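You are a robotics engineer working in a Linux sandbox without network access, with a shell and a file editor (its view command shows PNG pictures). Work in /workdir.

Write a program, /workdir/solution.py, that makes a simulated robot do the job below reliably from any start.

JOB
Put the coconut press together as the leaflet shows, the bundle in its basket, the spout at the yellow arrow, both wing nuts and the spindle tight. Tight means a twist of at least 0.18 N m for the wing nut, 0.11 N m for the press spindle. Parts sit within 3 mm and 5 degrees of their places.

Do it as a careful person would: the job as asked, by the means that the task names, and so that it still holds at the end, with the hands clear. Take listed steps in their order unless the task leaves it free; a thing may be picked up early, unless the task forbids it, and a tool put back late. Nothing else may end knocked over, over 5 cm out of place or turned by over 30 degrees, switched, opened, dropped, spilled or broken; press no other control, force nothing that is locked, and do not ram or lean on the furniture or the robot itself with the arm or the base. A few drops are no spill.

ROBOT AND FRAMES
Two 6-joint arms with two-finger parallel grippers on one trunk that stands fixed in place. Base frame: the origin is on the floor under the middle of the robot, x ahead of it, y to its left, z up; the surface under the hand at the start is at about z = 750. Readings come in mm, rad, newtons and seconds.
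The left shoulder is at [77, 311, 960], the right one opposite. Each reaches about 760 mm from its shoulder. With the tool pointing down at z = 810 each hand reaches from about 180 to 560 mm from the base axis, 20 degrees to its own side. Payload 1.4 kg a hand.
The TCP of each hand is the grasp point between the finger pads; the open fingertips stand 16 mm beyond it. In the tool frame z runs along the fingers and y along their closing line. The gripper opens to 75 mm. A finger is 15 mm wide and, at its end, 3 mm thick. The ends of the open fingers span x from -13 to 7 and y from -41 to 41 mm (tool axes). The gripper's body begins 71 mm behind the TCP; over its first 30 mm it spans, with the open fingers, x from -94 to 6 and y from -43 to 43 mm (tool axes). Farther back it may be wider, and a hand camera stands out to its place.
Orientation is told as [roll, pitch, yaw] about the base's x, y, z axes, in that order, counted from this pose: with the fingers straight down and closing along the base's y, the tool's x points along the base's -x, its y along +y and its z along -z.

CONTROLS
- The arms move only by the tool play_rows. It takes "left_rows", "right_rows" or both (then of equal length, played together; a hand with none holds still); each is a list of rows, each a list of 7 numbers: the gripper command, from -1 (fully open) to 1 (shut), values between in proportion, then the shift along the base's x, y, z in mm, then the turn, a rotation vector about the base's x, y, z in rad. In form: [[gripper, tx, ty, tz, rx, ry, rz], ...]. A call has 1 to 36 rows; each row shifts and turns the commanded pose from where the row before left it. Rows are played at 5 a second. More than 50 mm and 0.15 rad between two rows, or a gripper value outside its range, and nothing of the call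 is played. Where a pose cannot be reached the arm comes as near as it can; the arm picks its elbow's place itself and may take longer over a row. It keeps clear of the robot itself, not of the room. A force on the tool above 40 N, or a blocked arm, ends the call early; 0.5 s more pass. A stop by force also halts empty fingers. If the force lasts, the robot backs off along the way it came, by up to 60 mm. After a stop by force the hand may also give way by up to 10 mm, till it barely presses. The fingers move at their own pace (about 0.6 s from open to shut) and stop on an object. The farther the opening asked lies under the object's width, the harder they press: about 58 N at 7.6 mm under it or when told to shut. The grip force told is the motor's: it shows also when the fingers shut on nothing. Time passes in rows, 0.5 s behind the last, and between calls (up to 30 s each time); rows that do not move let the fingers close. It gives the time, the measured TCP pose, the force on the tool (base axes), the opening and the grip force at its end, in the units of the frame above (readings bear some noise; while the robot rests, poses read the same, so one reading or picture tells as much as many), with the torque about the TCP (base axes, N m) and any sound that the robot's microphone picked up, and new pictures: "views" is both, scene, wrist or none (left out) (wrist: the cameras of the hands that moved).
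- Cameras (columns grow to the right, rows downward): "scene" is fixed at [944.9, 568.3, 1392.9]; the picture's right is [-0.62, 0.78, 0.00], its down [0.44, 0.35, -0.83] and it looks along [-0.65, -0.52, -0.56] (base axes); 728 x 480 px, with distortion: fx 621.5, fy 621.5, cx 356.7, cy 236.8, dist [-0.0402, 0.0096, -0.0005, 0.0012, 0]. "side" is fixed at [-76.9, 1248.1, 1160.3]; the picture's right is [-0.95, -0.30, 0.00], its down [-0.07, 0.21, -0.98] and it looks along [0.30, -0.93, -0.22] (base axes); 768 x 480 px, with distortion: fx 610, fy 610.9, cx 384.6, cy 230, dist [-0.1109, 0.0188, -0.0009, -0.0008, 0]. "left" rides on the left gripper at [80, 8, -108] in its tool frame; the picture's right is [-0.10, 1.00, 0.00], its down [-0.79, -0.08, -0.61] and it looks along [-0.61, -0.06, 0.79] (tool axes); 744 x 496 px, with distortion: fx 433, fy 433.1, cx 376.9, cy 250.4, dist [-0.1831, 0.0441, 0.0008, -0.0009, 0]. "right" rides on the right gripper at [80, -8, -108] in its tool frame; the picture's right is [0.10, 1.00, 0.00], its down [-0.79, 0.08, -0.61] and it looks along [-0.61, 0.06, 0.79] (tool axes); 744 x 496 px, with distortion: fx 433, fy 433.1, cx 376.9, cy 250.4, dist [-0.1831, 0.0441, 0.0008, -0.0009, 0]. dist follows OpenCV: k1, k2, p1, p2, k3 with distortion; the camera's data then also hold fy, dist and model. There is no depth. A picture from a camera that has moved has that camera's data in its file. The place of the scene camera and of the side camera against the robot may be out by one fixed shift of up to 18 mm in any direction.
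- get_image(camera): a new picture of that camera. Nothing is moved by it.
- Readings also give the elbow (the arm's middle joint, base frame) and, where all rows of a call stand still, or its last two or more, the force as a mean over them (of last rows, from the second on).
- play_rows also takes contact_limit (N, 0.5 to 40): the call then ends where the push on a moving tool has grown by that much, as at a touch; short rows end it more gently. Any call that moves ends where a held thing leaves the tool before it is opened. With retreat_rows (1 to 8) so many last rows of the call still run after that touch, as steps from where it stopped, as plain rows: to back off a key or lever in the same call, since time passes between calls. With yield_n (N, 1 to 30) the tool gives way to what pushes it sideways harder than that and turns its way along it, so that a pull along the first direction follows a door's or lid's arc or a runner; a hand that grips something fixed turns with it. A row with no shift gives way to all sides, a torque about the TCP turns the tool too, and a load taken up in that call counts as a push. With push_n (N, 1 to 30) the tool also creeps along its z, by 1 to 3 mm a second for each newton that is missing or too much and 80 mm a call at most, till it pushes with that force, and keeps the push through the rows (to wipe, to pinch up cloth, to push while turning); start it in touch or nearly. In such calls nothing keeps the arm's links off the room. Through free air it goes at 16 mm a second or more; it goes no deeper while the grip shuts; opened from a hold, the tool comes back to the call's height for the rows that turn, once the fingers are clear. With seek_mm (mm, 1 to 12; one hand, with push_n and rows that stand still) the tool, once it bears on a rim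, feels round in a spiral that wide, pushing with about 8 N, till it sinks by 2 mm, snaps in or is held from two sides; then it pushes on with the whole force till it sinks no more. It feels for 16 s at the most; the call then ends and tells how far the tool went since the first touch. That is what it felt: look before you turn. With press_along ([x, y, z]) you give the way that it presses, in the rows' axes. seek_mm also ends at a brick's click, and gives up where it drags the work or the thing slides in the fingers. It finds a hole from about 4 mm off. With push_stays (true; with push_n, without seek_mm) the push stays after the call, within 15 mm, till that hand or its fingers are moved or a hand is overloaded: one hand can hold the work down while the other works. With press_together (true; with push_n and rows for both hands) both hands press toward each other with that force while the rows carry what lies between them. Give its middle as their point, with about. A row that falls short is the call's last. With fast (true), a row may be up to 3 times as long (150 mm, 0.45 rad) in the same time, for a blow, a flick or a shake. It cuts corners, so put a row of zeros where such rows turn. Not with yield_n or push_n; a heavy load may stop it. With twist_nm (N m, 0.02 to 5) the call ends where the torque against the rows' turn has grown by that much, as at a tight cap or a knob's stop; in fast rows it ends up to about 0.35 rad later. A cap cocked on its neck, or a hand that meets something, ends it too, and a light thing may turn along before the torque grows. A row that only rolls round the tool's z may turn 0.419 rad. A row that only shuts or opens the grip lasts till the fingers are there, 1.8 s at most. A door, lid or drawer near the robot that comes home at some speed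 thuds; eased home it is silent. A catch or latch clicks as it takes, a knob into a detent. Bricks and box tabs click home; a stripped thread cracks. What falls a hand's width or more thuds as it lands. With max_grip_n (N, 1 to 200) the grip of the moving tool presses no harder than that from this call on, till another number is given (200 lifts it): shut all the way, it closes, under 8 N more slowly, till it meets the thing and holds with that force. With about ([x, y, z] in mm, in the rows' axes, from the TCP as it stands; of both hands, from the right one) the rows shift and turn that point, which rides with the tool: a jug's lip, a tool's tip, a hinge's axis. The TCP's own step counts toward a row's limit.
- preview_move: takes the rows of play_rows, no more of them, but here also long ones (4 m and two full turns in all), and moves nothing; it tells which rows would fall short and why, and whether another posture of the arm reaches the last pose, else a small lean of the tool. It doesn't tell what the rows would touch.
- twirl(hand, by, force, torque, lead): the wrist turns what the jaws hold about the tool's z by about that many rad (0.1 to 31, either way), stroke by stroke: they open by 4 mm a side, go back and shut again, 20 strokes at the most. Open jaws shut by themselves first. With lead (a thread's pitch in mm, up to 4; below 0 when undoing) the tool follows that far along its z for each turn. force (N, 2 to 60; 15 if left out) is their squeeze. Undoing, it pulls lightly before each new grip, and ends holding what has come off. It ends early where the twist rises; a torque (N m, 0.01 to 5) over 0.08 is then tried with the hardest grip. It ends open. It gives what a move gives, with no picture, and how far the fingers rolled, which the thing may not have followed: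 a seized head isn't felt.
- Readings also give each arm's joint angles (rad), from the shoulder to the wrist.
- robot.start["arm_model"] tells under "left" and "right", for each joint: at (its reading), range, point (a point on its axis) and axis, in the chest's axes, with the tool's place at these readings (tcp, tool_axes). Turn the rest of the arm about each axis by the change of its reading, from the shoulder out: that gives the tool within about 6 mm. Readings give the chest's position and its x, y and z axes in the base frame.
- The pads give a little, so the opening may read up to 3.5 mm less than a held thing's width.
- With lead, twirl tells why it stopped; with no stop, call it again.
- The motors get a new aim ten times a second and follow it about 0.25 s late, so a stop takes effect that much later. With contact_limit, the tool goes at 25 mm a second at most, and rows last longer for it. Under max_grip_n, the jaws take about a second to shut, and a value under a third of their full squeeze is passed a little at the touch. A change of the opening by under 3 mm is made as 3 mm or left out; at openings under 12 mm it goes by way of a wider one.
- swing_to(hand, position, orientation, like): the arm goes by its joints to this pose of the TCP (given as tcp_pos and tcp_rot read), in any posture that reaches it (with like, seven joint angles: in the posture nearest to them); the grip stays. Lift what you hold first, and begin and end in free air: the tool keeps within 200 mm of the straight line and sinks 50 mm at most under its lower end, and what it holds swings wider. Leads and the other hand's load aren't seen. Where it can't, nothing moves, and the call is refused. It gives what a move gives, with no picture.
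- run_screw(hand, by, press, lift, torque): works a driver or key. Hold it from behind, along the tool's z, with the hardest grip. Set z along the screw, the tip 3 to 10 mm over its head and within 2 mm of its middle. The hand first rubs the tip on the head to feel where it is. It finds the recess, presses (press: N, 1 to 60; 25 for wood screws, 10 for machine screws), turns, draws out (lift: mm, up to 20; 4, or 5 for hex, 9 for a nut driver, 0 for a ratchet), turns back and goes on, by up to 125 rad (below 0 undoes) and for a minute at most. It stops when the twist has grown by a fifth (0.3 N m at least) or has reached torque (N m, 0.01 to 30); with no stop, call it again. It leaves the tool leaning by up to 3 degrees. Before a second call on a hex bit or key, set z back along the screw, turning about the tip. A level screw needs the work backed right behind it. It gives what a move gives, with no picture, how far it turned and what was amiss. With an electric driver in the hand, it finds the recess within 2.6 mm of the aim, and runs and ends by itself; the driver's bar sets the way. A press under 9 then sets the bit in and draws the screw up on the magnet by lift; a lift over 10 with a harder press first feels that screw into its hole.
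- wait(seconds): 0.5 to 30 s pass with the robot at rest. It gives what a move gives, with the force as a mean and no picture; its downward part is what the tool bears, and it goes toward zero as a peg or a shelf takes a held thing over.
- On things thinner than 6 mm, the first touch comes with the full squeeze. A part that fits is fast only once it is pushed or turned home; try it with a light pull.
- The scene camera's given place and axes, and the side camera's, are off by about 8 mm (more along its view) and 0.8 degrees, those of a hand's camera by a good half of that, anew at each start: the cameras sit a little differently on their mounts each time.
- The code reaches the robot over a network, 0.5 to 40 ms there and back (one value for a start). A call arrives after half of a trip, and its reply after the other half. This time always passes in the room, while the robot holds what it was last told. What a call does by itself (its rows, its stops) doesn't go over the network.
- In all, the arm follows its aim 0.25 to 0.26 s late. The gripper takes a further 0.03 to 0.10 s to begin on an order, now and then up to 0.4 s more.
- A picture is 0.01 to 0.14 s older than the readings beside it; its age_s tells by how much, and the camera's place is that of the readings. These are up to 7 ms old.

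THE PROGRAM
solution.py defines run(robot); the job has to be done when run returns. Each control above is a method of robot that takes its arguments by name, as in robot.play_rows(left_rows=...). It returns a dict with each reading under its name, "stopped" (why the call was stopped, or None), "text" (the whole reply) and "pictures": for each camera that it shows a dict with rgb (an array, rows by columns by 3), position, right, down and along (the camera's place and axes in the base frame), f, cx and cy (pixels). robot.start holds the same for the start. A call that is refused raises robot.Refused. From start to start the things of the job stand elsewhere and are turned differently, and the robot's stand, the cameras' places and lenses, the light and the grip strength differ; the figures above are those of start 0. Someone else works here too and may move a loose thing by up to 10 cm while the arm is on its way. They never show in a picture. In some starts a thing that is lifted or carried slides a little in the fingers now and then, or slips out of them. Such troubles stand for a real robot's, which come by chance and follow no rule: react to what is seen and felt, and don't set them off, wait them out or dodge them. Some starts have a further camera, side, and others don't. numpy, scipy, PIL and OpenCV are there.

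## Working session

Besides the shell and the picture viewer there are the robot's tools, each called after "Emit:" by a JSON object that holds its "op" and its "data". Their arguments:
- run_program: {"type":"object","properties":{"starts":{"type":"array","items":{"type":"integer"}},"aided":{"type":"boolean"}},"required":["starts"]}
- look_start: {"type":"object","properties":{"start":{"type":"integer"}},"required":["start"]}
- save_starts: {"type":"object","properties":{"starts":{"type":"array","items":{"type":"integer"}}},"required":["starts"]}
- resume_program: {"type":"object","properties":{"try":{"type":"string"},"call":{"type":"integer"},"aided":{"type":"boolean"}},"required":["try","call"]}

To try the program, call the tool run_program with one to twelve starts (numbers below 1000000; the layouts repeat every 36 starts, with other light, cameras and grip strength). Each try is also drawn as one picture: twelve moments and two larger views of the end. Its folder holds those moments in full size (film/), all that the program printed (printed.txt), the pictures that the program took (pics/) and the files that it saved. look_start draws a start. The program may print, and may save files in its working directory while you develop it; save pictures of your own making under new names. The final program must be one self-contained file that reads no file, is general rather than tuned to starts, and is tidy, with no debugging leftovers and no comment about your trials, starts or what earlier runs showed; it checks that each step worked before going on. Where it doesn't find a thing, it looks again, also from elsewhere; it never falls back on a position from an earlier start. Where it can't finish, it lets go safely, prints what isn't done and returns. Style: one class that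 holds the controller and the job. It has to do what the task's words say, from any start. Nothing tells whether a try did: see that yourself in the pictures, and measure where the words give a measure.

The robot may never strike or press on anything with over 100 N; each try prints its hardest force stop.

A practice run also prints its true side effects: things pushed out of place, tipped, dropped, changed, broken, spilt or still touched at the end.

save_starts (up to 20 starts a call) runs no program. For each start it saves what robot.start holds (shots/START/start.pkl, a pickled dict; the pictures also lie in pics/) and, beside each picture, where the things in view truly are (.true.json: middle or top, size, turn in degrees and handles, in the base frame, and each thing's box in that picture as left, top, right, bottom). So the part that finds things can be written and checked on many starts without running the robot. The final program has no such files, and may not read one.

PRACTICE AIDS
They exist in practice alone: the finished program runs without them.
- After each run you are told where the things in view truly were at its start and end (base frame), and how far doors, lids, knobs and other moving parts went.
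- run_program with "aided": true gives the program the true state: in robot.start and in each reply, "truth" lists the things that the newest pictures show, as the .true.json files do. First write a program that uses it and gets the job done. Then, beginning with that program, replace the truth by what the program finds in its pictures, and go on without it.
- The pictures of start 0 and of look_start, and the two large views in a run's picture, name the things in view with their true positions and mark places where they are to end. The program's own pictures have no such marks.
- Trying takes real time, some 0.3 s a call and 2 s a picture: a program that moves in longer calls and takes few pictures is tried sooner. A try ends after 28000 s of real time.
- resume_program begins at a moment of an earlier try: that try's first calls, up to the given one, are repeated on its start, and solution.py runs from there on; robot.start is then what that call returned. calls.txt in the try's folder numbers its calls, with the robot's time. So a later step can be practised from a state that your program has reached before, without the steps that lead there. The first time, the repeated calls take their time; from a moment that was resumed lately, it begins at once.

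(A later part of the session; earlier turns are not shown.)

View /workdir/tmp/a.png

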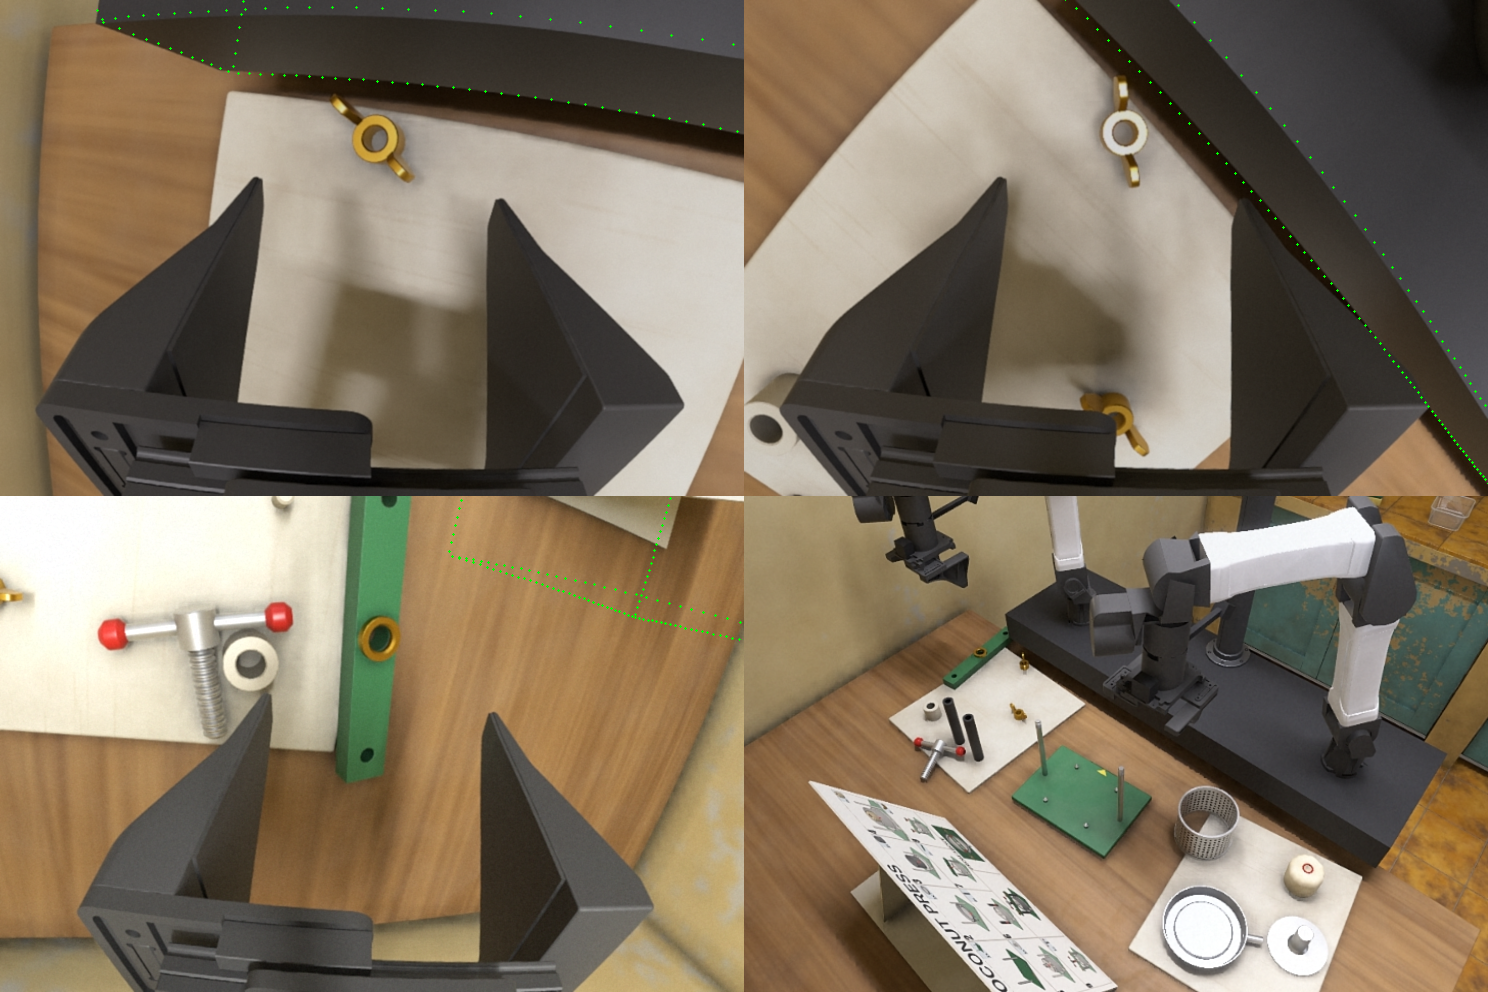

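```bash
cd /workdir; cat src/a_geom.py src/c_hand.py src/d_parts.py
```

```text
from contextlib import suppress
from itertools import accumulate, product
from types import SimpleNamespace as Record

import cv2
import numpy as np
from scipy.linalg import block_diag
from scipy.spatial import ConvexHull
from scipy.spatial.transform import Rotation

norm = np.linalg.norm
X, Y, Z = np.eye(3)


# ---------------------------------------------------------------- poses (4 x 4, mm and rad)

def unit(v):
    return v / np.maximum(norm(v, axis=-1, keepdims=True), 1e-9)


def turn(vector):
    return Rotation.from_rotvec(np.reshape(vector, (-1, 3))).as_matrix().reshape(np.shape(vector) + (3,))


def turn_of(matrix):
    return Rotation.from_matrix(matrix).as_rotvec()


def pose(at=(0, 0, 0), axes=np.eye(3)):
    at, axes = np.asarray(at, float), np.asarray(axes, float)
    T = np.zeros(np.broadcast_shapes(at.shape[:-1], axes.shape[:-2]) + (4, 4))
    T[..., :3, :3], T[..., :3, 3], T[..., 3, 3] = axes, at, 1
    return T


def spun(vector):
    return pose(axes=turn(vector))


def inverse(T):
    return np.linalg.inv(T)


def carry(T, points):
    """Points taken along by a pose, or by each of many poses."""
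    return np.asarray(points, float) @ np.swapaxes(T[..., :3, :3], -1, -2) + (T[..., None, :3, 3] if T.ndim > 2
                                                                              else T[:3, 3])


def nudged(T, step):
    """T shifted by step[:3] and turned about its own origin by step[3:], both in the outer axes."""
    return pose(T[:3, 3] + step[..., :3], turn(step[..., 3:]) @ T[:3, :3])


def step_between(A, B):
    return np.r_[B[:3, 3] - A[:3, 3], turn_of(B[:3, :3] @ A[:3, :3].T)]


def turn_onto(a, b):
    """The shortest turn that takes direction a to direction b."""
    return unit(np.cross(a, b)) * np.arctan2(norm(np.cross(a, b)), a @ b)


def wrapped(angle):
    return (angle + np.pi) % (2 * np.pi) - np.pi


def yaw_of(T):
    return np.arctan2(T[1, 0], T[0, 0])


def lean_of(T):
    return np.arccos(np.clip(T[2, 2], -1, 1))


def lever(arm):
    """Turns the step of a pose into the step of a point that rides on it at the end of this arm."""
    return np.block([[np.eye(3), np.cross(arm, np.eye(3))], [np.zeros((3, 3)), np.eye(3)]])


def raised(T, height):
    return pose(np.multiply.outer(height, Z)) @ T


def about_z(angles):
    return spun(np.multiply.outer(angles, Z))


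def circle(count):
    return np.arange(count) * 2 * np.pi / count


def between(knots, where):
    """Rows on the straight lines from knot to knot; where counts in knots."""
    return np.stack([np.interp(where, np.arange(len(knots)), column) for column in np.transpose(knots)], -1)


# ---------------------------------------------------------------- solids

def drum(radius, low, high, paint, bore=0., top=None, at=np.eye(4)):
    """A cylinder or cone along z, x^2 + y^2 <= a + b z + c z^2; with a bore it has a wall of even thickness."""
    slope = 0. if top is None else (top - radius) / (high - low)
    start, wall = radius - slope * low, radius - bore if bore else 0.
    return Record(kind='drum', paint=paint, at=at, back=inverse(at), low=low, high=high, wall=wall, slope=slope,
                  start=start, quadrics=[(r * r, 2 * r * slope, slope ** 2) for r in (start, start - wall)])


def ball(radius, middle, paint):
    return Record(kind='ball', paint=paint, at=pose(middle), back=inverse(pose(middle)), low=-radius, high=radius,
                  wall=0., quadrics=[(radius ** 2, 0., -1.)])


def hull(corners, paint, rounding=0.):
    corners = np.array(corners, float)
    mesh = ConvexHull(corners)
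    planes = mesh.equations
    creases = [corners[np.delete(mesh.simplices[i], k)] for i, around in enumerate(mesh.neighbors)
               for k, j in enumerate(around) if i < j and planes[i, :3] @ planes[j, :3] < .94]
    return Record(kind='hull', paint=paint, corners=corners, creases=np.array(creases), rounding=rounding,
                  planes=planes[np.unique(planes.round(3) + 0., axis=0, return_index=True)[1]])


def block(xs, ys, zs, paint, rounding=0.):
    return hull([(x, y, z) for x in xs for y in ys for z in zs], paint, rounding)


def telltale(solid):
    """Marks a solid that has to be seen to know a thing and its heading."""
    solid.telltale = True
    return solid


def distance(solid, points):
    """Signed distance from the points to a solid; beside a hull's edges it errs on the short side."""
    if solid.kind == 'hull':
        return (points @ solid.planes[:, :3].T + solid.planes[:, 3]).max(-1)
    p = carry(solid.back, points)
    if solid.kind == 'ball':
        return norm(p, axis=-1) - solid.high
    r, z = np.hypot(p[..., 0], p[..., 1]), p[..., 2]
    across = r - solid.start - solid.slope * np.clip(z, solid.low, solid.high)
    if solid.wall:
        across = np.maximum(across, -across - solid.wall)
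    along = np.maximum(solid.low - z, z - solid.high)
    return np.minimum(np.maximum(across, along), 0) + np.hypot(np.maximum(across, 0), np.maximum(along, 0))


def first_hit(solid, eye, rays):
    """How far each unit ray from the eye goes before it meets the solid (inf if it does not)."""
    with np.errstate(divide='ignore', invalid='ignore'):
        if solid.kind == 'hull':
            rate = rays @ solid.planes[:, :3].T
            t = -(solid.planes[:, :3] @ eye + solid.planes[:, 3]) / rate
            enter, leave = np.where(rate < 0, t, -np.inf).max(1), np.where(rate >= 0, t, np.inf).min(1)
            return np.where((enter < leave) & (enter > 0), enter, np.inf)
        e, d = carry(solid.back, eye), rays @ solid.back[:3, :3].T
        t0, t1 = (solid.low - e[2]) / d[:, 2], (solid.high - e[2]) / d[:, 2]
        enter, leave = np.maximum(np.minimum(t0, t1), 0), np.maximum(t0, t1)
        terms = [(d[:, 0] ** 2 + d[:, 1] ** 2 - c * d[:, 2] ** 2, d[:, :2] @ e[:2] - (b / 2 + c * e[2]) * d[:, 2],
                  e[:2] @ e[:2] - a - b * e[2] - c * e[2] ** 2) for a, b, c in solid.quadrics]
        A, B, C = terms[0]
        t = np.where((A * enter + 2 * B) * enter + C <= 0, enter, (-B - np.sqrt(B * B - A * C)) / A)
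        good = t >= enter
        if solid.wall:
            A, B, C = terms[1]
            t = np.where((A * t + 2 * B) * t + C < 0, (np.sqrt(B * B - A * C) - B) / A, t)
            good &= t >= enter
        return np.where(good & (t <= leave), t, np.inf)


def along_lines(lines, spacing):
    """Points and tangents along straight lines given by their two ends."""
    span = lines[:, 1] - lines[:, 0]
    counts = np.maximum(np.round(norm(span, axis=1) / spacing), 1).astype(int)
    which = np.repeat(np.arange(len(lines)), counts)
    share = (np.arange(len(which)) - (np.cumsum(counts) - counts)[which] + .5) / counts[which]
    return lines[which, 0] + share[:, None] * span[which], unit(span)[which]


def along_circle(radius, z, spacing):
    angles = circle(max(int(2 * np.pi * radius / spacing), 8))
    c, s = np.cos(angles), np.sin(angles)
    return np.stack([radius * c, radius * s, z + 0 * c], 1), np.stack([-s, c, 0 * c], 1)


def contour(solid, eye, spacing):
    """Points and tangents of a solid's creases and of its outline as seen from the eye."""
    if solid.kind == 'hull':
        return along_lines(solid.creases, spacing)
    e = carry(solid.back, eye)
    if solid.kind == 'ball':
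        ahead = solid.high ** 2 / norm(e)
        frame = solid.at @ spun(turn_onto(Z, unit(e)))
        pieces = [along_circle(np.sqrt(max(solid.high ** 2 - ahead ** 2, 0)), ahead, spacing)]
    else:
        frame = solid.at
        ends = [(solid.start + solid.slope * z, z) for z in (solid.low, solid.high)]
        pieces = [along_circle(r, z, spacing) for outer, z in ends for r in {outer, outer - solid.wall} if r > 1]
        cosine = (solid.start + solid.slope * e[2]) / max(np.hypot(e[0], e[1]), 1e-6)
        if abs(cosine) < 1:
            sides = np.arctan2(e[1], e[0]) + np.arccos(cosine) * np.array([1, -1])
            pieces.append(along_lines(np.array([[(r * np.cos(a), r * np.sin(a), z) for r, z in ends]
                                                for a in sides]), spacing))
    points, tangents = (np.concatenate(part) for part in zip(*pieces))
    return carry(frame, points), tangents @ frame[:3, :3].T


def thinned(points, spacing):
    return points[np.unique(np.round(points / spacing), axis=0, return_index=True)[1]]


def shape(solids, **more):
    """Solids that make one rigid thing, with points on its skin and a box and a ball that bound it."""
    eyes = carry(about_z(circle(6)), [[900., 100., 300.]])[:, 0]
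    points = np.vstack([contour(solid, eye, 4)[0] for solid in solids for eye in eyes])
    middle = (points.min(0) + points.max(0)) / 2
    return Record(solids=solids, middle=middle, half=np.ptp(points, axis=0) / 2, skin=thinned(points, 9),
                  radius=norm(points - middle, axis=1).max() + 3, **more)


def cast(bodies, eye, rays):
    """Range and paint of what each ray meets first among the bodies, which are pairs of a pose and a shape."""
    ranges, paints = np.full(len(rays), np.inf), np.full(len(rays), '', 'U8')
    for T, body in bodies:
        toward = carry(T, body.middle) - eye
        rows = np.flatnonzero(toward @ toward - (rays @ toward) ** 2 < body.radius ** 2)
        if len(rows):
            local_eye, local_rays = carry(inverse(T), eye), rays[rows] @ T[:3, :3]
            for solid in body.solids:
                t = first_hit(solid, local_eye, local_rays)
                nearer = t < ranges[rows]
                ranges[rows[nearer]], paints[rows[nearer]] = t[nearer], solid.paint
    return ranges, paints


def clearance(bodies, points, radii=0., most=30.):
    """For each set of balls (the last axis but one of points), the room between them and the bodies."""
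    room = np.broadcast_to(most + radii, points.shape[:-1]).flatten()
    flat = points.reshape(-1, 3)
    low, high = flat.min(0, initial=np.inf), flat.max(0, initial=-np.inf)
    for T, body in bodies:
        middle = carry(T, body.middle)
        if norm(middle - np.clip(middle, low, high)) < body.radius + most + np.max(radii):
            local = carry(inverse(T), flat)
            x, y, z = (np.abs(local - body.middle) - body.half).T
            rows = np.flatnonzero((x < room) & (y < room) & (z < room))
            if len(rows):
                room[rows] = np.min([room[rows]] + [distance(solid, local[rows]) for solid in body.solids], 0)
    return (room.reshape(points.shape[:-1]) - radii).min(-1)


# ---------------------------------------------------------------- cameras

def to_pixels(lens, points):
    """Pixels of points given in the camera's frame; what is behind it lands far outside the picture."""
    fx, fy, cx, cy, k1, k2, p1, p2, k3 = lens
    depth = np.maximum(points[..., 2], 1e-3)
    x, y = np.clip(points[..., 0] / depth, -3, 3), np.clip(points[..., 1] / depth, -3, 3)
    rr = np.minimum(x * x + y * y, 2.2)
    gain = 1 + rr * (k1 + rr * (k2 + rr * k3))
    return np.stack([fx * (x * gain + 2 * p1 * x * y + p2 * (rr + 2 * x * x)) + cx,
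                     fy * (y * gain + 2 * p2 * x * y + p1 * (rr + 2 * y * y)) + cy], -1)


def to_rays(lens, pixels):
    pixels = np.asarray(pixels, float)
    rays = np.concatenate([(pixels - lens[2:4]) / lens[:2], np.ones(pixels.shape[:-1] + (1,))], -1)
    for _ in range(12):
        rays[..., :2] += (pixels - to_pixels(lens, rays)) / lens[:2]
    return unit(rays)


def lens_of(picture):
    return np.r_[picture['f'], picture.get('fy', picture['f']), picture['cx'], picture['cy'],
                 picture.get('dist', np.zeros(5))]


def told_pose(picture):
    axes = np.array([picture['right'], picture['down'], picture['along']]).T
    return pose(picture['position'], turn(turn_of(axes)))


def sample(image, pixels):
    flat = np.asarray(pixels, np.float32).reshape(-1, 2)
    padded = np.resize(flat, (-(-len(flat) // 512), 512, 2))
    values = cv2.remap(image, padded, None, cv2.INTER_LINEAR, borderMode=cv2.BORDER_REPLICATE)
    return values.reshape((-1,) + image.shape[2:])[:len(flat)].reshape(np.shape(pixels)[:-1] + image.shape[2:])


# ---------------------------------------------------------------- the hand

FINGER_FRONT = [(6.6, 24.94, -61.4), (6.6, 24.85, -54.4), (6.6, 8.52, -15.4), (6.6, 6.76, -9.4), (6.6, 5.07, .6),
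                (6.6, 3.67, 8.6), (6.6, 2.3, 15.1)]
FINGER_BACK = [(-2.6, 0, 15.6), (-7.8, -.15, 10.6), (-17.1, 0, .6), (-44.3, 1.8, -29.4), (-52.2, 2.4, -37.4)]
FINGER_END = [(6.1, 2.2, 15.1), (6.1, .6, 15.1)]
FINGER_CUTS = [(16, -3, 2.8), (-15, -31.5, 8.6), (-38, -53, 18.4), (-54, -94, 25.3), (-71, -94, 25.3)]  # z, back, thick


def finger(side):
    cuts = [[(x, side * y, z) for x in (7, back) for y in (0, thick)] for z, back, thick in FINGER_CUTS]
    return shape([hull(a + b, 'black') for a, b in zip(cuts, cuts[1:])])


FINGERS = {side: finger(side) for side in (1, -1)}
PALM = shape([block((-94, 7), (-44, 44), (-90, -62), 'black'), block((-92, -60), (-17, 17), (-114, -90), 'black'),
              drum(30, -200, -90, 'black', at=pose([-44, 0, 0]))])


def hand_bodies(tool, opening):
    return [(tool, PALM)] + [(tool @ pose([0, side * opening / 2, 0]), FINGERS[side]) for side in (1, -1)]


def finger_edges(view, mount, opening):
    """The outlines of a hand's fingers in its own camera, with their rates for a step of the camera's mount."""
    lines = np.array([pair for chain in (FINGER_FRONT, FINGER_BACK, FINGER_END) for pair in zip(chain, chain[1:])])
    points, tangents = along_lines(lines + [0, opening / 2, 0], 1.5)
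    points, tangents = np.vstack([points, points * [1, -1, 1]]), np.vstack([-tangents, tangents * [1, -1, 1]])
    edges = project_edges(view, mount, pose(mount[:3, 3]), points - mount[:3, 3], tangents)
    edges.rates = -edges.rates
    edges.paint = np.full(len(points), 'black')
    edges.outline = edges.weight = edges.trust = np.ones(len(points))
    return subset(edges, in_picture(view, edges.pixels) & (edges.pixels[:, 1] < .85 * view.size[1]))


def hand_balls(opening):
    """Middles (tool frame) and radii of balls that cover the hand with its camera and wrist, with a margin."""
    cuts = between(FINGER_CUTS, [0, .2, .45, .7, 1, 1.4, 1.8, 2.3, 2.7])
    balls = [(x, side * (opening / 2 + y), z, (16 - z) / 16) for z, back, thick in cuts for side in (1, -1)
             for x in np.linspace(7, back, 2 + int(-back / 13)) for y in (0, thick)]
    balls += [(x, y, -73, 21) for x in (-4, -30, -56, -82) for y in np.linspace(-1, 1, 5) * max(32, opening / 2 + 12)]
    balls += [(-44, 0, z, 37) for z in (-105, -135, -166, -195)] + [(x, 0, -118, 16) for x in (5, 25, 45, 65)]
    balls = np.array(balls + [(89, 0, -120, 32)], float)
    return balls[:, :3], balls[:, 3]


# ---------------------------------------------------------------- the arm

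DOWN = np.diag([-1., 1., -1.])
UPPER_ARM, FOREARM, WRIST_LINK, WRIST_TO_TCP = 264., np.array([245., 0, 60]), 74.05, np.array([-43.95, 0, -166.3])
STRAIGHT = np.arctan2(FOREARM[2], FOREARM[0])
LOWEST = np.array([-1.7, -1.2, STRAIGHT + .25, -1.5, .35, -2.03])
HIGHEST = np.array([1.7, 2., 3., 1.5, 2.8, 2.03])
FRICTION = np.array([3., 9., 8., 5., 6.5, 5.5]) / 1000  # rad by which each joint trails its aim
STIFFNESS = np.array([80., 80., 80., 40., 12., 10.])  # N m per rad
LINK_MASSES = [(1, 1.47, (0, 0, 132)), (2, .98, (122, 0, 30)), (3, .47, (50, 0, -44)), (4, .4, (0, 0, 0)),
               (5, .55, (-3, 0, -85))]
LINK_SHAPES = {1: shape([drum(40, -30, 300, 'black')]), 2: shape([block((0, 280), (-36, 36), (20, 95), 'black')]),
               3: shape([block((0, 95), (-32, 32), (-106, 30), 'black')])}
LINK_BALLS = {2: [(x, 0, 60) for x in (0, 60, 120, 180, 245)], 3: [(62, 0, -74), (55, 0, -15)]}
CAMERA = shape([ball(22, (89, 0, -120), 'black'), block((-20, 80), (-10, 10), (-126, -110), 'black')])
HAND_SPACE = shape([block((-115, 125), (-75, 75), (-230, -40), 'black')])
TRUNK = shape([block((-60, 162), (-432, 432), (790, 862), 'black'), drum(45, 860, 1700, 'black', at=pose([-25, 0, 0]))]
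              + [drum(52, 860, 1000, 'black', at=pose([60, y, 0])) for y in (300, -300)])


def shoulder(side):
    return np.array([60., 300 * side, 960])


def joint_axes(side):
    return np.array([-side * Z, Y, Y, Y, side * X, side * Z])


def link_poses(side, q):
    """The frames behind the six joints and that of the tool, for one posture or many."""
    q = np.asarray(q) - np.array([0, 0, 1, 1, 1, 0]) * np.pi / 2
    places = [shoulder(side), 20 * X, UPPER_ARM * Z, FOREARM, -WRIST_LINK * Z, 0 * Z]
    frames = [np.eye(4)]
    for joint, (place, axis) in enumerate(zip(places, joint_axes(side))):
        frames.append(frames[-1] @ pose(place, turn(q[..., joint, None] * axis)))
    return frames[1:] + [frames[-1] @ pose(WRIST_TO_TCP, DOWN)]


def tool_pose(side, q):
    return link_poses(side, q)[-1]


def posture(side, T):
    """The joint angles for tool poses; beyond reach, the elbow is given as overstretched."""
    axes = T[..., :3, :3] @ DOWN
    wrist = T[..., :3, 3] - axes @ WRIST_TO_TCP - shoulder(side)
    bearing = np.arctan2(wrist[..., 1], wrist[..., 0])
    c, s = np.cos(bearing)[..., None], np.sin(bearing)[..., None]
    ahead, across = c * axes[..., 0, :] + s * axes[..., 1, :], c * axes[..., 1, :] - s * axes[..., 0, :]
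    pitch = np.arctan2(ahead[..., 2], axes[..., 2, 2])
    x = np.hypot(wrist[..., 0], wrist[..., 1]) - 20 + WRIST_LINK * np.sin(pitch)
    z = wrist[..., 2] + WRIST_LINK * np.cos(pitch)
    fore = norm(FOREARM)
    elbow = np.arccos(np.clip((x * x + z * z - UPPER_ARM ** 2 - fore ** 2) / (2 * UPPER_ARM * fore), -1, 1))
    lean = np.arctan2(x, z) - np.arctan2(fore * np.sin(elbow), UPPER_ARM + fore * np.cos(elbow))
    return np.stack([-side * bearing, lean, elbow + STRAIGHT, pitch - lean - elbow - STRAIGHT + np.pi,
                     np.pi / 2 - side * np.arcsin(np.clip(across[..., 2], -1, 1)),
                     side * np.arctan2(across[..., 0], across[..., 1])], -1)


def leeway(q):
    """How far (rad) a posture is from the nearest joint limit."""
    return np.minimum(q - LOWEST, HIGHEST - q).min(-1)


def arm_statics(side, q):
    """The step of the tool per turn of each joint (a row each), and the torque (N m) of the arm's weight on it."""
    frames = np.stack(link_poses(side, q), -3)
    joints, tcp = frames[..., :6, :3, 3], frames[..., 6:, :3, 3]
    axes = np.einsum('...jab,jb->...ja', frames[..., :6, :3, :3], joint_axes(side))
    torque = sum((np.arange(6) <= link) * np.cross(axes, frames[..., [link], :3, :] @ [*at, 1] - joints)[..., 2] * mass
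                 for link, mass, at in LINK_MASSES)
    return np.concatenate([np.cross(axes, tcp - joints), axes], -1), torque * -9.81e-3


def told_tool(reply, hand):
    return pose(reply[hand + '_tcp_pos'], Rotation.from_euler('xyz', reply[hand + '_tcp_rot']).as_matrix() @ DOWN)


# ---------------------------------------------------------------- the things (origin: middle of the underside)

TABLE, BOARD = 750., 8.
ROD_X, ROD_TOP, BASE_TOP, TUBE_LENGTH, BEAM_HEIGHT, BUSH_TOP, BAR_HEIGHT = 85.2, 161., 14., 114., 18., 23.7, 70.
ALONG_X, ALONG_Y = spun(Y * np.pi / 2), spun(-X * np.pi / 2)
RODS = pose([[ROD_X, 0, 0], [-ROD_X, 0, 0]])
FLAT = np.array([1., 1, 0, 0, 0, 1])


def part(solids, ways=1, mass=0., holds=(), leans=((0, 0),), freedom=np.ones(6), rough=.15, creases=.5, match=.36,
         squeeze=60., level=TABLE + .75 * BOARD, elbow_room=.3):
    """A shape that looks the same in so many ways about z (0: in all), and may rest at these leans about x and y.

    Each hold is a point between the pads, the closing line, the width there and its worth."""
    body = shape(solids, ways=ways, mass=mass, freedom=freedom, rough=rough, creases=creases, match=match,
                 squeeze=squeeze, level=level, elbow_room=elbow_room, holds=holds, grips=None, sketches=None,
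                 marked=any(hasattr(solid, 'telltale') for solid in solids))
    rests = spun(np.radians([(*lean, 0) for lean in leans]))
    body.rests = raised(rests, -carry(rests, body.skin)[..., 2].min(1) * np.any(leans, 1))
    return body


def grips_of(body):
    """The tool poses, in a part's frame, from which the fingers can take it."""
    if body.grips is None:
        found = []
        for point, closing, width, worth in body.holds:
            level = spun(turn_onto(Y, unit(np.array(closing, float)))) @ spun(np.outer(circle(30), Y))
            axes = np.vstack([level, level @ about_z(np.pi)])
            if body.ways == 0 or point[1] > 45:
                axes = (about_z(circle(24))[:, None] @ pose(point) @ axes).reshape(-1, 4, 4)
            else:
                axes = pose(point) @ axes
            opening = min(width + (14 if width < 10 else 20), 75)
            for pad, firmness in (((1.5, 0, 10.5), .8), ((-1.5, 0, 3), 1.)):
                tools = axes @ pose(-np.array(pad))
                middles, radii = hand_balls(opening)
                free = clearance([(np.eye(4), body)], carry(tools, middles), radii) > 1.5
                found += [(T, width, opening, worth * firmness) for T in tools[free]]
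        body.grips = Record(**dict(zip(('tool', 'width', 'opening', 'worth'), map(np.array, zip(*found)))))
    return body.grips


def slanted(grips, angle):
    """The grips with their closing lines askew; a thing so taken lays itself against the pads."""
    return Record(**{**vars(grips), 'tool': grips.tool @ pose(7 * Z, turn(angle * X)) @ pose(-7 * Z)})


def distrust(body, grip):
    """Lowers the worth of a grip that has failed, and of those like it."""
    change = body.grips.tool - grip.tool
    body.grips.worth[(norm(change[:, :3, 3], axis=1) < 12) & (norm(change[:, :3, 2], axis=1) < .45)] *= .5


BASE = part([block((-105, 105), (-75, 75), (3.5, BASE_TOP), 'green', 1.5),
             telltale(hull([(x, y, z) for x, y in ((0, -73.5), (12.4, -62), (-12.4, -62)) for z in (13, 14.2)], 'brass'))]
            + [drum(5, 12, ROD_TOP - 1, 'steel', at=rod) for rod in RODS]
            + [drum(5, ROD_TOP - 1, ROD_TOP, 'steel', top=4, at=rod) for rod in RODS]
            + [drum(3.3, low, high, 'steel', top=top, at=pin) for pin in about_z(circle(4)) @ pose([46.1, 46.1, 0])
               for low, high, top in ((14, 20.2, None), (20.2, 22.7, .5))], freedom=FLAT, match=.33,
            level=TABLE, holds=[((x, 0, 112), Y, 10, 1.) for x in (ROD_X, -ROD_X)])
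PAN = part([drum(60.4, 1, 2, 'steel'), drum(60.4, 2, 24, 'steel', bore=59.2, top=63.9),
            drum(45, 2, 9, 'steel', top=43.1),
            telltale(drum(5.8, -89, -61, 'steel', bore=4.8, at=pose(9 * Z) @ ALONG_Y))],
           mass=.15, holds=[((0, 59.2, 10.5), Y - .2 * Z, 4, 1.), ((0, 59.6, 13.5), Y - .25 * Z, 4, .6)])
BASKET = part([drum(49.8, 0, 75, 'steel', bore=46.5)], ways=0, mass=.15, holds=[((0, 48, 66), Y, 3.3, 1.)],
              leans=[(0, 0), (90, 0)])
BUNDLE = part([drum(21, 0, 6, 'pale', top=27.3), drum(27.3, 6, 44.5, 'pale'), drum(27.3, 44.5, 49, 'pale', top=22),
               telltale(drum(8.5, 50, 51, 'red', bore=5.8))], ways=0, mass=.08, leans=[(0, 0), (90, 0)],
              holds=[((0, 0, 40), Y, 55, 1.), ((0, 0, 43), Y, 55, .6)], rough=1., creases=0., match=.27, squeeze=15.,
              elbow_room=-2.5)
PLATE = part([drum(45, 1.5, 6, 'steel'), drum(15.7, 6, 11, 'steel', top=12), drum(12, 11, 50, 'steel'),
              drum(12, 50, 51, 'steel', top=11)], ways=0, mass=.2, holds=[((0, 0, 39), Y, 24, 1.)],
             leans=[(0, 0), (55, 0)])
TUBE = part([drum(9.8, 0, TUBE_LENGTH, 'black', bore=5.9)], ways=0, mass=.05, leans=[(0, 0), (90, 0)], match=.45,
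            holds=[((0, 0, 102), Y, 19.6, 1.), ((0, 0, 84), Y, 19.6, 1.)])
BEAM = part([block((-105, 105), (-16, 16), (0, BEAM_HEIGHT), 'green', 1.),
             telltale(drum(14.1, BEAM_HEIGHT, BUSH_TOP, 'brass', bore=9.8))]
            + [drum(5.75, -.1, BEAM_HEIGHT + .1, 'black', at=rod) for rod in RODS], ways=2, mass=.3,
            holds=[((x, 0, 10), Y, 32, 1 - abs(x) / 60) for x in (0, 25, -25)] + [((30, 0, 9), Z, 18, .3)],
            leans=[(0, 0), (90, 0)])
WING = ((9, 1), (16.5, 4.6), (25, 14.2), (23.6, 23), (14.4, 22.9), (9, 11.6))
NUT = part([drum(10.1, 0, 12.8, 'brass', bore=6)]
           + [telltale(hull([(side * x, y, z) for x, z in WING for y in (-1.8, 1.8)], 'brass')) for side in (1, -1)],
           ways=2, mass=.03, match=.4, leans=[(0, 0), (35, 0), (0, 35), (90, 0), (127, 0)],
           holds=[((0, 0, 9), Y, 20, 1.), ((0, 0, 16), X, 49.5, .6)] + [((0, y, 6.4), Z, 12.8, .5) for y in (7.5, -7.5)])
SPINDLE = part([drum(7.8, 0, 58, 'steel'), drum(12, 58, 79.5, 'steel'),
                drum(4.9, -43, 43, 'steel', at=pose(BAR_HEIGHT * Z) @ ALONG_X)]
               + [telltale(ball(9.2, (x, 0, BAR_HEIGHT), 'red')) for x in (48, -48)],
               ways=2, mass=.2, leans=[(86, 0), (0, 0)],
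               holds=[((0, 0, BAR_HEIGHT), Y, 24, 1.)] + [((x, 0, BAR_HEIGHT), Z, 9.8, .6) for x in (25, -25)]
               + [((0, 0, z), X, 15.6, worth) for z, worth in ((41, .9), (33, .6), (23, .4), (12, .3))])
TRAY = part([block((-155, 155), (-135, 135), (1.5, BOARD), 'pale', 1.)], ways=2, freedom=FLAT, rough=1.5, creases=0.,
            level=TABLE)
SOCKET = part([drum(16, 0, 30, 'pale', bore=8.6)], ways=0, freedom=FLAT, rough=.4, level=TABLE + BOARD)
THINGS = {'base': BASE, 'first board': TRAY, 'second board': TRAY, 'pan': PAN, 'basket': BASKET, 'bundle': BUNDLE,
          'plate': PLATE, 'first tube': TUBE, 'second tube': TUBE, 'beam': BEAM, 'spindle': SPINDLE,
          'first nut': NUT, 'second nut': NUT, 'socket': SOCKET}

# Space to keep out of: all that may stand on the bench before it has been surveyed; the leaflet and what lies beyond
# the bench's ends, counted from between the boards; the peg on which a tube stands.
UNSURVEYED = shape([block((170, 1000), (-900, 900), (TABLE, TABLE + 220), 'pale')]
                   + [block((-300, 1000), (560 * side, 900 * side), (TABLE, 1600), 'pale') for side in (1, -1)])
SURROUNDINGS = shape([hull([(x, y, z) for x, z in ((214, 0), (420, 0), (350, 270)) for y in (-280, 280)], 'pale')]
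                     + [block((-700, 700), ends, (0, 900), 'pale') for ends in ((-900, -635), (720, 900))])
PEG = shape([drum(6, 0, 22, 'steel')])


def guides_of(body):
    """The points of a part that have to meet their places when it is fitted."""
    return RODS[:, :3, 3] if body is BEAM else np.zeros((1, 3))


def threaded(body, pitch, holds):
    """Adds a thread, and grips about the axis with the hand at several leans.

    Each hold is a height, the width there, the opening that clears it, its worth and the hand's bearings."""
    found = [(pose(height * Z, turn(np.radians(bearing) * Z) @ turn(-lean * Y) @ DOWN) @ pose([-1.5, 0, -10.5]), *more)
             for height, *more, bearings in holds for bearing in np.r_[bearings, np.add(bearings, 180)]
             for lean in (.2, .4, .6, .72, .82, .95)]
    body.pitch = pitch
    body.twists = Record(**dict(zip(('tool', 'width', 'opening', 'worth'), map(np.array, zip(*found)))))


threaded(NUT, 1.5, [(9.5, 20, 62, 1., [0]), (9.5, 20, 62, .8, [-15, 15]), (9.5, 20, 62, .5, [-28, 28]),
                    (16, 49.5, 62, .9, [90]), (16, 49.5, 62, .7, [83, 97])])
threaded(SPINDLE, 3., [(BAR_HEIGHT + 5, 24, 40, 1., np.arange(-45, 46, 15)), (BAR_HEIGHT + 11, 24, 40, .4, [70, 90, 110])])


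def job_step(name, x, z, hovers, within, slack=2.5, lean=.07, tight=0., torque=0.):
    """A part, where it comes to rest on the base, the heights over that at which it is lined up, and how closely.

    In its place it may be seen off by slack (mm) and lean (rad).
    A threaded part then runs down to the height tight, and is turned till the hand feels this torque (N m)."""
    ways = THINGS[name].ways if THINGS[name].ways and not torque else 12
    return Record(name=name, seats=pose([x, 0, z]) @ about_z(circle(ways)), hovers=hovers, within=within, slack=slack,
                  lean=lean, tight=tight, torque=torque)


STEPS = [job_step('pan', 0, 15, [12], .8), job_step('basket', 0, 18.7, [24], .8, 3),
         job_step('bundle', 0, 25, [73, 7], 1., 3.5, lean=.3), job_step('plate', 0, 76, [21], .7, 3),
         job_step('first tube', ROD_X, 14.5, [150.5], .5, 4.5), job_step('second tube', -ROD_X, 14.5, [150.5], .5, 4.5),
         job_step('beam', 0, 128.7, [36.3], .6),
         job_step('first nut', ROD_X, 155.5, [9.5], .5, lean=.25, tight=147, torque=.42),
         job_step('second nut', -ROD_X, 155.5, [9.5], .5, lean=.25, tight=147, torque=.42),
         job_step('spindle', 0, 150, [7], .6, lean=.15, tight=131, torque=.36)]
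```

```bash
cd /workdir; cat src/g_move.py src/i_grasp.py
```

```text
    # ------------------------------------------------------------ moving

    def play(self, arm, aims, **options):
        """Plays a row for each commanded posture; tells why the rows were cut short, or None."""
        for first in range(0, len(aims), 36):
            chunk = np.vstack([arm.aim, aims[first:first + 36]])
            poses = tool_pose(arm.side, chunk)
            rows = [[1 - arm.grip / 37.5, *step_between(A, B).tolist()] for A, B in zip(poses, poses[1:])]
            self.read(self.robot.play_rows(**{arm.name + '_rows': rows}, **options))
            cut = self.reply['stopped'] or ('a row fell short' if 'short' in self.reply['text'] else None)
            arm.aim = arm.q.copy() if cut else chunk[-1]
            if arm.load and arm.grip == 0 and ('left the tool' in str(cut) or arm.opening < max(.3 * arm.held - 1, .6)):
                self.lose(arm.load)
                raise InterruptedError
            if cut:
                return cut
        return None

    def drive(self, arm, path, pace=1., lead=None, spin=None, **options):
        """Moves through postures, starting and ending gently. The aim leads by what friction holds back.

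        pace is the speed as a share of that of plain rows; spin is the same for turning, where that differs."""
        knots, spin = np.vstack([arm.q, path]), spin or pace
        fine = between(knots, np.linspace(0, len(knots) - 1, 16 * len(knots) - 15))
        if lead is None:
            swings = accumulate(np.diff(fine, axis=0) / .003, lambda a, b: np.clip(a + b, -1, 1), initial=np.zeros(6))
            lead = FRICTION * np.array(list(swings)) + self.burden(arm, fine)
        fine = np.vstack([arm.aim, (fine + lead)[1:]])
        poses = tool_pose(arm.side, fine)
        shifts = norm(np.diff(poses[:, :3, 3], axis=0), axis=1) / 44 / pace
        turns = norm(turn_of(poses[1:, :3, :3] @ np.swapaxes(poses[:-1, :3, :3], 1, 2)), axis=1) / .135 / spin
        effort = np.r_[0, np.cumsum(np.max([shifts, turns, np.abs(np.diff(fine, axis=0)).max(1) / .22 / spin], 0))]
        count = int(effort[-1]) + 4
        speeds = np.minimum(1, np.minimum(np.arange(1, count + 1) / 2, np.arange(count, 0, -1) / 4))
        where = np.interp(np.cumsum(speeds) / speeds.sum() * effort[-1], effort, np.arange(len(fine)))
        return self.play(arm, between(fine, where), fast=spin > 1, **options)

    def burden(self, arm, q):
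        """The lead of the aim that bears the weight of what the hand holds."""
        return arm_statics(arm.side, q)[0][..., 2] / STIFFNESS * (arm.load.shape.mass * 9.81e-3 if arm.load else 0)

    def line(self, arm, target):
        start = self.place(arm)
        step = step_between(start, target)
        count = int(max(norm(step[:3]) / 12, norm(step[3:]) / .1)) + 1
        path = self.posture_for(arm, nudged(start, np.outer(np.arange(1, count + 1) / count, step)))
        return np.clip(path, LOWEST, HIGHEST)

    def glide(self, arm, target, pace=.35, **options):
        """Moves the tool along a straight line."""
        return self.drive(arm, self.line(arm, target), pace, **options)

    def arrive(self, arm, target, way, within, tries=4):
        """Backs off a little and comes in again along the way, until the tool is this close to the target.

        Every joint arrives from the same side each time, so that its friction repeats and can be allowed for."""
        goal, before = self.posture_for(arm, np.array([target, pose(-3 * way) @ target]))
        lead = arm.aim - arm.q
        rub = lead - self.burden(arm, goal)
        heading = np.sign(np.where(np.abs(goal - before) > .001, goal - before, rub))
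        lead = np.where(heading * rub > .3 * FRICTION, lead, lead - rub + heading * FRICTION)
        for _ in range(tries):
            back = np.outer([1, 1, .55, .2, 0], heading * (2 * FRICTION + .014))
            if not within < self.miss(arm, target) < 15 or self.play(arm, goal + lead - back):
                break
            lead = lead + .6 * np.clip(goal - arm.q, -.015, .015)
        return self.miss(arm, target)

    def miss(self, arm, target):
        """How far (mm) the tool, or the leading end of its load, is from the target; a load's height counts less."""
        tool = self.place(arm)
        points = carry(arm.load.T, guides_of(arm.load.shape)) if arm.load else np.zeros((1, 3))
        shifts = (carry(target, points) - carry(tool, points)) * [1, 1, .3 if arm.load else 1]
        return max(norm(shifts, axis=1).max(), 30 * norm(step_between(tool, target)[3:]))

    def set_grip(self, arm, opening, rows=1, **options):
        arm.grip = float(np.clip(opening, 0, 75))
        self.play(arm, np.tile(arm.aim, (rows, 1)), **options)

    def room(self, arm, q, bodies, opening=None, cargo=np.zeros((0, 3))):
        """For each posture, the room that the arm has, with points (tool frame) that it carries."""
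        middles, radii = hand_balls(max(arm.opening, arm.grip) if opening is None else opening)
        links = link_poses(arm.side, q)
        points = np.concatenate([carry(self.tool_at(arm, q, arm.weight), np.vstack([middles, cargo]))]
                                + [carry(links[i], balls) for i, balls in LINK_BALLS.items()], 1)
        radii = np.r_[radii, np.zeros(len(cargo)), np.full(sum(map(len, LINK_BALLS.values())), 45)]
        return np.minimum(clearance(bodies + self.bounds, points, radii), (points[..., 2] - radii).min(1) - TABLE)

    def obstacles(self, arm, but=()):
        return self.bodies([arm.load, *but]) + self.arm_bodies(self.other(arm))

    def travel(self, arm, goal, pace=1.):
        """Moves to a posture by way of two others, chosen for a short path with much room."""
        bodies = self.obstacles(arm)
        cargo = carry(arm.load.T, arm.load.shape.skin) if arm.load else np.zeros((0, 3))
        ends = np.array([arm.q, goal])
        least = min(5, self.room(arm, ends, bodies, cargo=cargo).min() - 1.5)

        def length(a, b):
            return norm((a - b) * [400, 400, 300, 200, 160, 110], axis=-1)

        def cost(a, b):
            room = self.room(arm, np.linspace(a, b, int(length(a, b) / 12) + 2), bodies, cargo=cargo)
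            return length(a, b) * np.mean(1 + ((30 - room) / 9) ** 2) if room.min() > least else np.inf

        def stops(end, count, reach):
            tool = tool_pose(arm.side, end)
            inward = unit((shoulder(arm.side) - tool[:3, 3]) * [1, 1, 0])
            shares = self.dice.uniform([.1, -.15, 0], [1, .6, .4], (count, 3)) * self.dice.uniform(.2, 1, (count, 1))
            near = posture(arm.side, pose(reach * shares @ [Z, inward, -tool[:3, 2]]) @ tool)
            near = np.clip(near + self.dice.normal(size=near.shape) * (reach - 220) / 1000, LOWEST, HIGHEST)
            return np.vstack([end, near]), np.array([0] + [cost(end, q) + 20 for q in near])

        for reach in (220, 350, 500):
            (firsts, costs_in), (seconds, costs_out) = (stops(end, 12, reach) for end in ends)
            spans = length(firsts[:, None], seconds)
            bounds = costs_in[:, None] + costs_out + spans
            best, path = np.inf, None
            for rank, (i, j) in enumerate(zip(*np.unravel_index(np.argsort(bounds, axis=None), bounds.shape))):
                if bounds[i, j] * (1 + rank / 100) >= best:
                    break
                total = bounds[i, j] - spans[i, j] + cost(firsts[i], seconds[j])
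                if total < best:
                    best, path = total, np.array([firsts[i], seconds[j], goal])
            if path is not None:
                return self.drive(arm, path, pace * (.7 if arm.load else 1))
        return 'no free path'

    # ------------------------------------------------------------ taking and putting down

    def merits(self, arm, thing, poses, grips, rise, widest=RELEASE, back=APPROACH, grace=0.):
        """How well (0 to 1) the arm could hold the thing at each pose by each grip, lift it and draw back from it."""
        tools = (poses[:, None] @ grips.tool).reshape(-1, 4, 4)
        openings = np.tile(np.minimum(grips.opening, widest), len(poses))
        bodies, merit, least = self.bodies([thing]), 1. * (tools[:, 2, 2] < .6), thing.shape.elbow_room - grace
        stages = [(lift, 0) for lift in np.linspace(rise, 0, int(rise / 25) + 2)] + [(0, back), (0, back / 2)] * (back > 0)
        for with_room, (lift, back), opening in product((False, True), stages, np.unique(openings)):
            rows = np.flatnonzero((merit > 0) & (openings == opening))
            for some in np.array_split(rows, len(rows) // 1000 + 1) if len(rows) else ():
                q = self.posture_for(arm, raised(tools[some], lift) @ pose(-back * Z))
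                ease = ramp(self.room(arm, q, bodies, opening), least, 4) if with_room else ramp(leeway(q), .03, .3)
                merit[some] = np.minimum(merit[some], ease)
        return (merit * ramp(-tools[:, 2, 2], -.6, 1.)).reshape(len(poses), len(grips.tool))

    def spare_places(self, thing, count=80):
        """Poses in which the thing could be put down on a free part of a board; one that lies need not stand yet."""
        body, boards = thing.shape, [self.place(board) for board in self.things.values() if board.shape is TRAY]
        rests, now = body.rests[:1], self.place(thing)
        if has_fallen(body, now):
            rests, count = body.rests[poise(body, body.rests) > poise(body, now) - .3], 3 * count
        spots = self.dice.uniform(-1, 1, (5 * count, 3)) * (TRAY.half - body.half[0] - 8) * [1, 1, 0] + BOARD * Z
        poses = np.array(boards)[self.dice.integers(len(boards), size=len(spots))] @ pose(spots)
        rests = self.dice.choice((rests[:, None] @ about_z(circle(body.ways or 12))).reshape(-1, 4, 4), len(spots))
        rests = pose(-carry(rests, [body.middle])[:, 0] * [1, 1, 0]) @ rests
        poses = poses @ about_z(self.dice.uniform(0, 2 * np.pi, len(spots))) @ rests
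        others = [(T, other) for T, other in self.bodies([thing]) + self.bounds if other is not TRAY]
        return poses[clearance(others, carry(poses, body.skin)) > 15][:count]

    def plan_grip(self, thing, goals, rise, lift, enough):
        """The arm and the grip by which to take the thing, and where to put it down first if no grip serves both ends."""
        grips, here = grips_of(thing.shape), self.place(thing)[None]
        taking, slant = np.zeros((2, len(grips.tool))), 0.
        for grace, angle in ((0, 0), *product([2.5], (0, .15, -.15, .3, -.3, .45, -.45))):
            if taking.max() < .05:
                found = grips.worth * [self.merits(arm, thing, here, slanted(grips, angle), lift, 75, grace=grace)[0]
                                       for arm in self.arms]
                taking, slant = (found, angle) if found.max() > taking.max() else (taking, slant)

        def best(arm, merit, count, poses, rise):
            rows = np.argsort(-merit * self.dice.uniform(.3, 1, len(merit)))[:np.clip(np.count_nonzero(merit), 1, count)]
            both = merit[rows] * self.merits(arm, thing, poses, subset(grips, rows), rise)
            return both.max(1), rows[both.argmax(1)]

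        plans = [Record(merit=merit, arm=arm, row=row, stopover=None) for arm, merits in zip(self.arms, taking)
                 for merit, row in zip(*best(arm, merits, 500, goals, rise))]
        if max(plan.merit for plan in plans) < enough:
            places = self.spare_places(thing)
            onward = np.max([best(arm, self.merits(arm, thing, goals, grips, rise).max(0) * grips.worth, 120, places,
                                  LIFT)[0] for arm in self.arms], 0)
            hope = .02 * (1.1 + poise(thing.shape, places))
            plans += [Record(merit=.5 * min(merit, onward[k] + hope[k] * merit ** .3), arm=arm, row=row, stopover=places[k])
                      for arm, merits in zip(self.arms, taking)
                      for k, (merit, row) in enumerate(zip(*best(arm, merits, 60, places, LIFT)))]
        plan = max(plans, key=lambda plan: plan.merit)
        if plan.merit <= 0:
            raise RuntimeError(f'no hand can take the {thing.name}')
        plan.grip = subset(slanted(grips, slant), plan.row)
        return plan

    def still_there(self, arm, thing, T):
        """Looks whether the thing is still at this pose."""
        if self.look_at(arm, thing) is False:
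            self.lose(thing)
        step = step_between(T, self.place(thing))
        return thing.credit > 0 and norm(step[:3]) < 10 and norm(step[3:]) < .25

    def take(self, arm, thing, grip):
        """Shuts the hand on the thing; tells whether it has it."""
        self.park(self.other(arm))
        planned, arm.grip = self.place(thing), grip.opening
        if self.travel(arm, self.posture_for(arm, planned @ grip.tool @ pose(-APPROACH * Z))):
            distrust(thing.shape, grip)
            return False
        if not self.still_there(arm, thing, planned):
            return False
        self.glide(arm, self.place(thing) @ grip.tool)
        self.doubt(thing, 1, .02)
        there = self.look(arm, [thing])[0] is not False
        if there and self.miss(arm, self.place(thing) @ grip.tool) > 2.5:
            self.glide(arm, self.place(thing) @ grip.tool)
        if there and self.miss(arm, self.place(thing) @ grip.tool) < 7:
            self.set_grip(arm, 0, 4, max_grip_n=thing.shape.squeeze)
            if max(grip.width - 6, .3 * grip.width) < arm.opening < grip.opening - 9:
                self.attach(thing, arm)
                arm.held, arm.hold = min(arm.opening, grip.width), grip
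                return True
        self.draw_back(arm, grip.opening)
        distrust(thing.shape, grip)
        return False

    def check_load(self, arm):
        """Looks how the load sits in the fingers."""
        thing, view = arm.load, self.picture(arm)
        for shift, rotation in ((2, .06), (6, .25)):
            self.doubt(thing, shift, rotation)
            if self.track(view, thing):
                break

    def draw_back(self, arm, opening):
        self.set_grip(arm, opening)
        self.glide(arm, self.place(arm) @ pose(-APPROACH * Z))

    def let_go(self, arm, parent=None):
        """Eases the arm off, opens the hand and draws it back."""
        thing = arm.load
        self.play(arm, np.tile(arm.q + np.clip(arm.aim - arm.q, -FRICTION / 2, FRICTION / 2), (2, 1)))
        self.attach(thing, parent)
        self.draw_back(arm, min(arm.hold.opening, RELEASE))
        self.doubt(thing, 1.5, .03)

    def held_merits(self, arm, poses, rise):
        """The merits of the present grip for bringing the load to each of these poses."""
        grip = Record(tool=inverse(arm.load.T)[None], opening=np.array([arm.hold.opening]))
        return self.merits(arm, arm.load, poses, grip, rise, grace=3.3)[:, 0]

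    def bring(self, arm, T):
        """Carries the load to this pose; tells whether it got there."""
        cut = self.travel(arm, np.clip(self.posture_for(arm, T @ inverse(arm.load.T)), LOWEST, HIGHEST))
        self.check_load(arm)
        return cut is None

    def put_down(self, arm, T=None):
        """Sets the load down on a board: at this pose if the grip allows it, or else wherever it does."""
        thing = arm.load
        if T is None or self.held_merits(arm, T[None], LIFT)[0] <= 0:
            places = self.spare_places(thing, 200)
            T = places[self.held_merits(arm, places, LIFT).argmax()]
        if self.bring(arm, raised(T, LIFT)):
            self.glide(arm, raised(T, -3.) @ inverse(thing.T), .25)
            self.let_go(arm)
            self.doubt(thing, 3, .1)
            self.look(arm, [thing])

    def park(self, arm):
        if norm(arm.q - PARKED) > .15:
            self.travel(arm, PARKED)

    def fetch(self, thing, seats, rise):
        """Gets the thing into a hand that can bring it to one of these seats on the base; gives the arm and the seat."""
        enough = .1
        for _ in range(10):
            arm = thing.parent
            if arm not in self.arms:
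                self.inspect(thing)
                lift = rise if thing.parent is self.base else LIFT
                plan = self.plan_grip(thing, self.place(self.base) @ seats, rise, lift, enough)
                arm = plan.arm
                if not self.take(arm, thing, plan.grip):
                    continue
                self.glide(arm, raised(self.place(arm), lift))
                self.check_load(arm)
                if plan.stopover is not None:
                    self.put_down(arm, plan.stopover)
                    enough /= 5
                    continue
            merits = self.held_merits(arm, self.place(self.base) @ seats, rise)
            if merits.max() > 0:
                return arm, seats[merits.argmax()]
            distrust(thing.shape, arm.hold)
            self.put_down(arm)
        raise RuntimeError(f'the {thing.name} could not be picked up')
```

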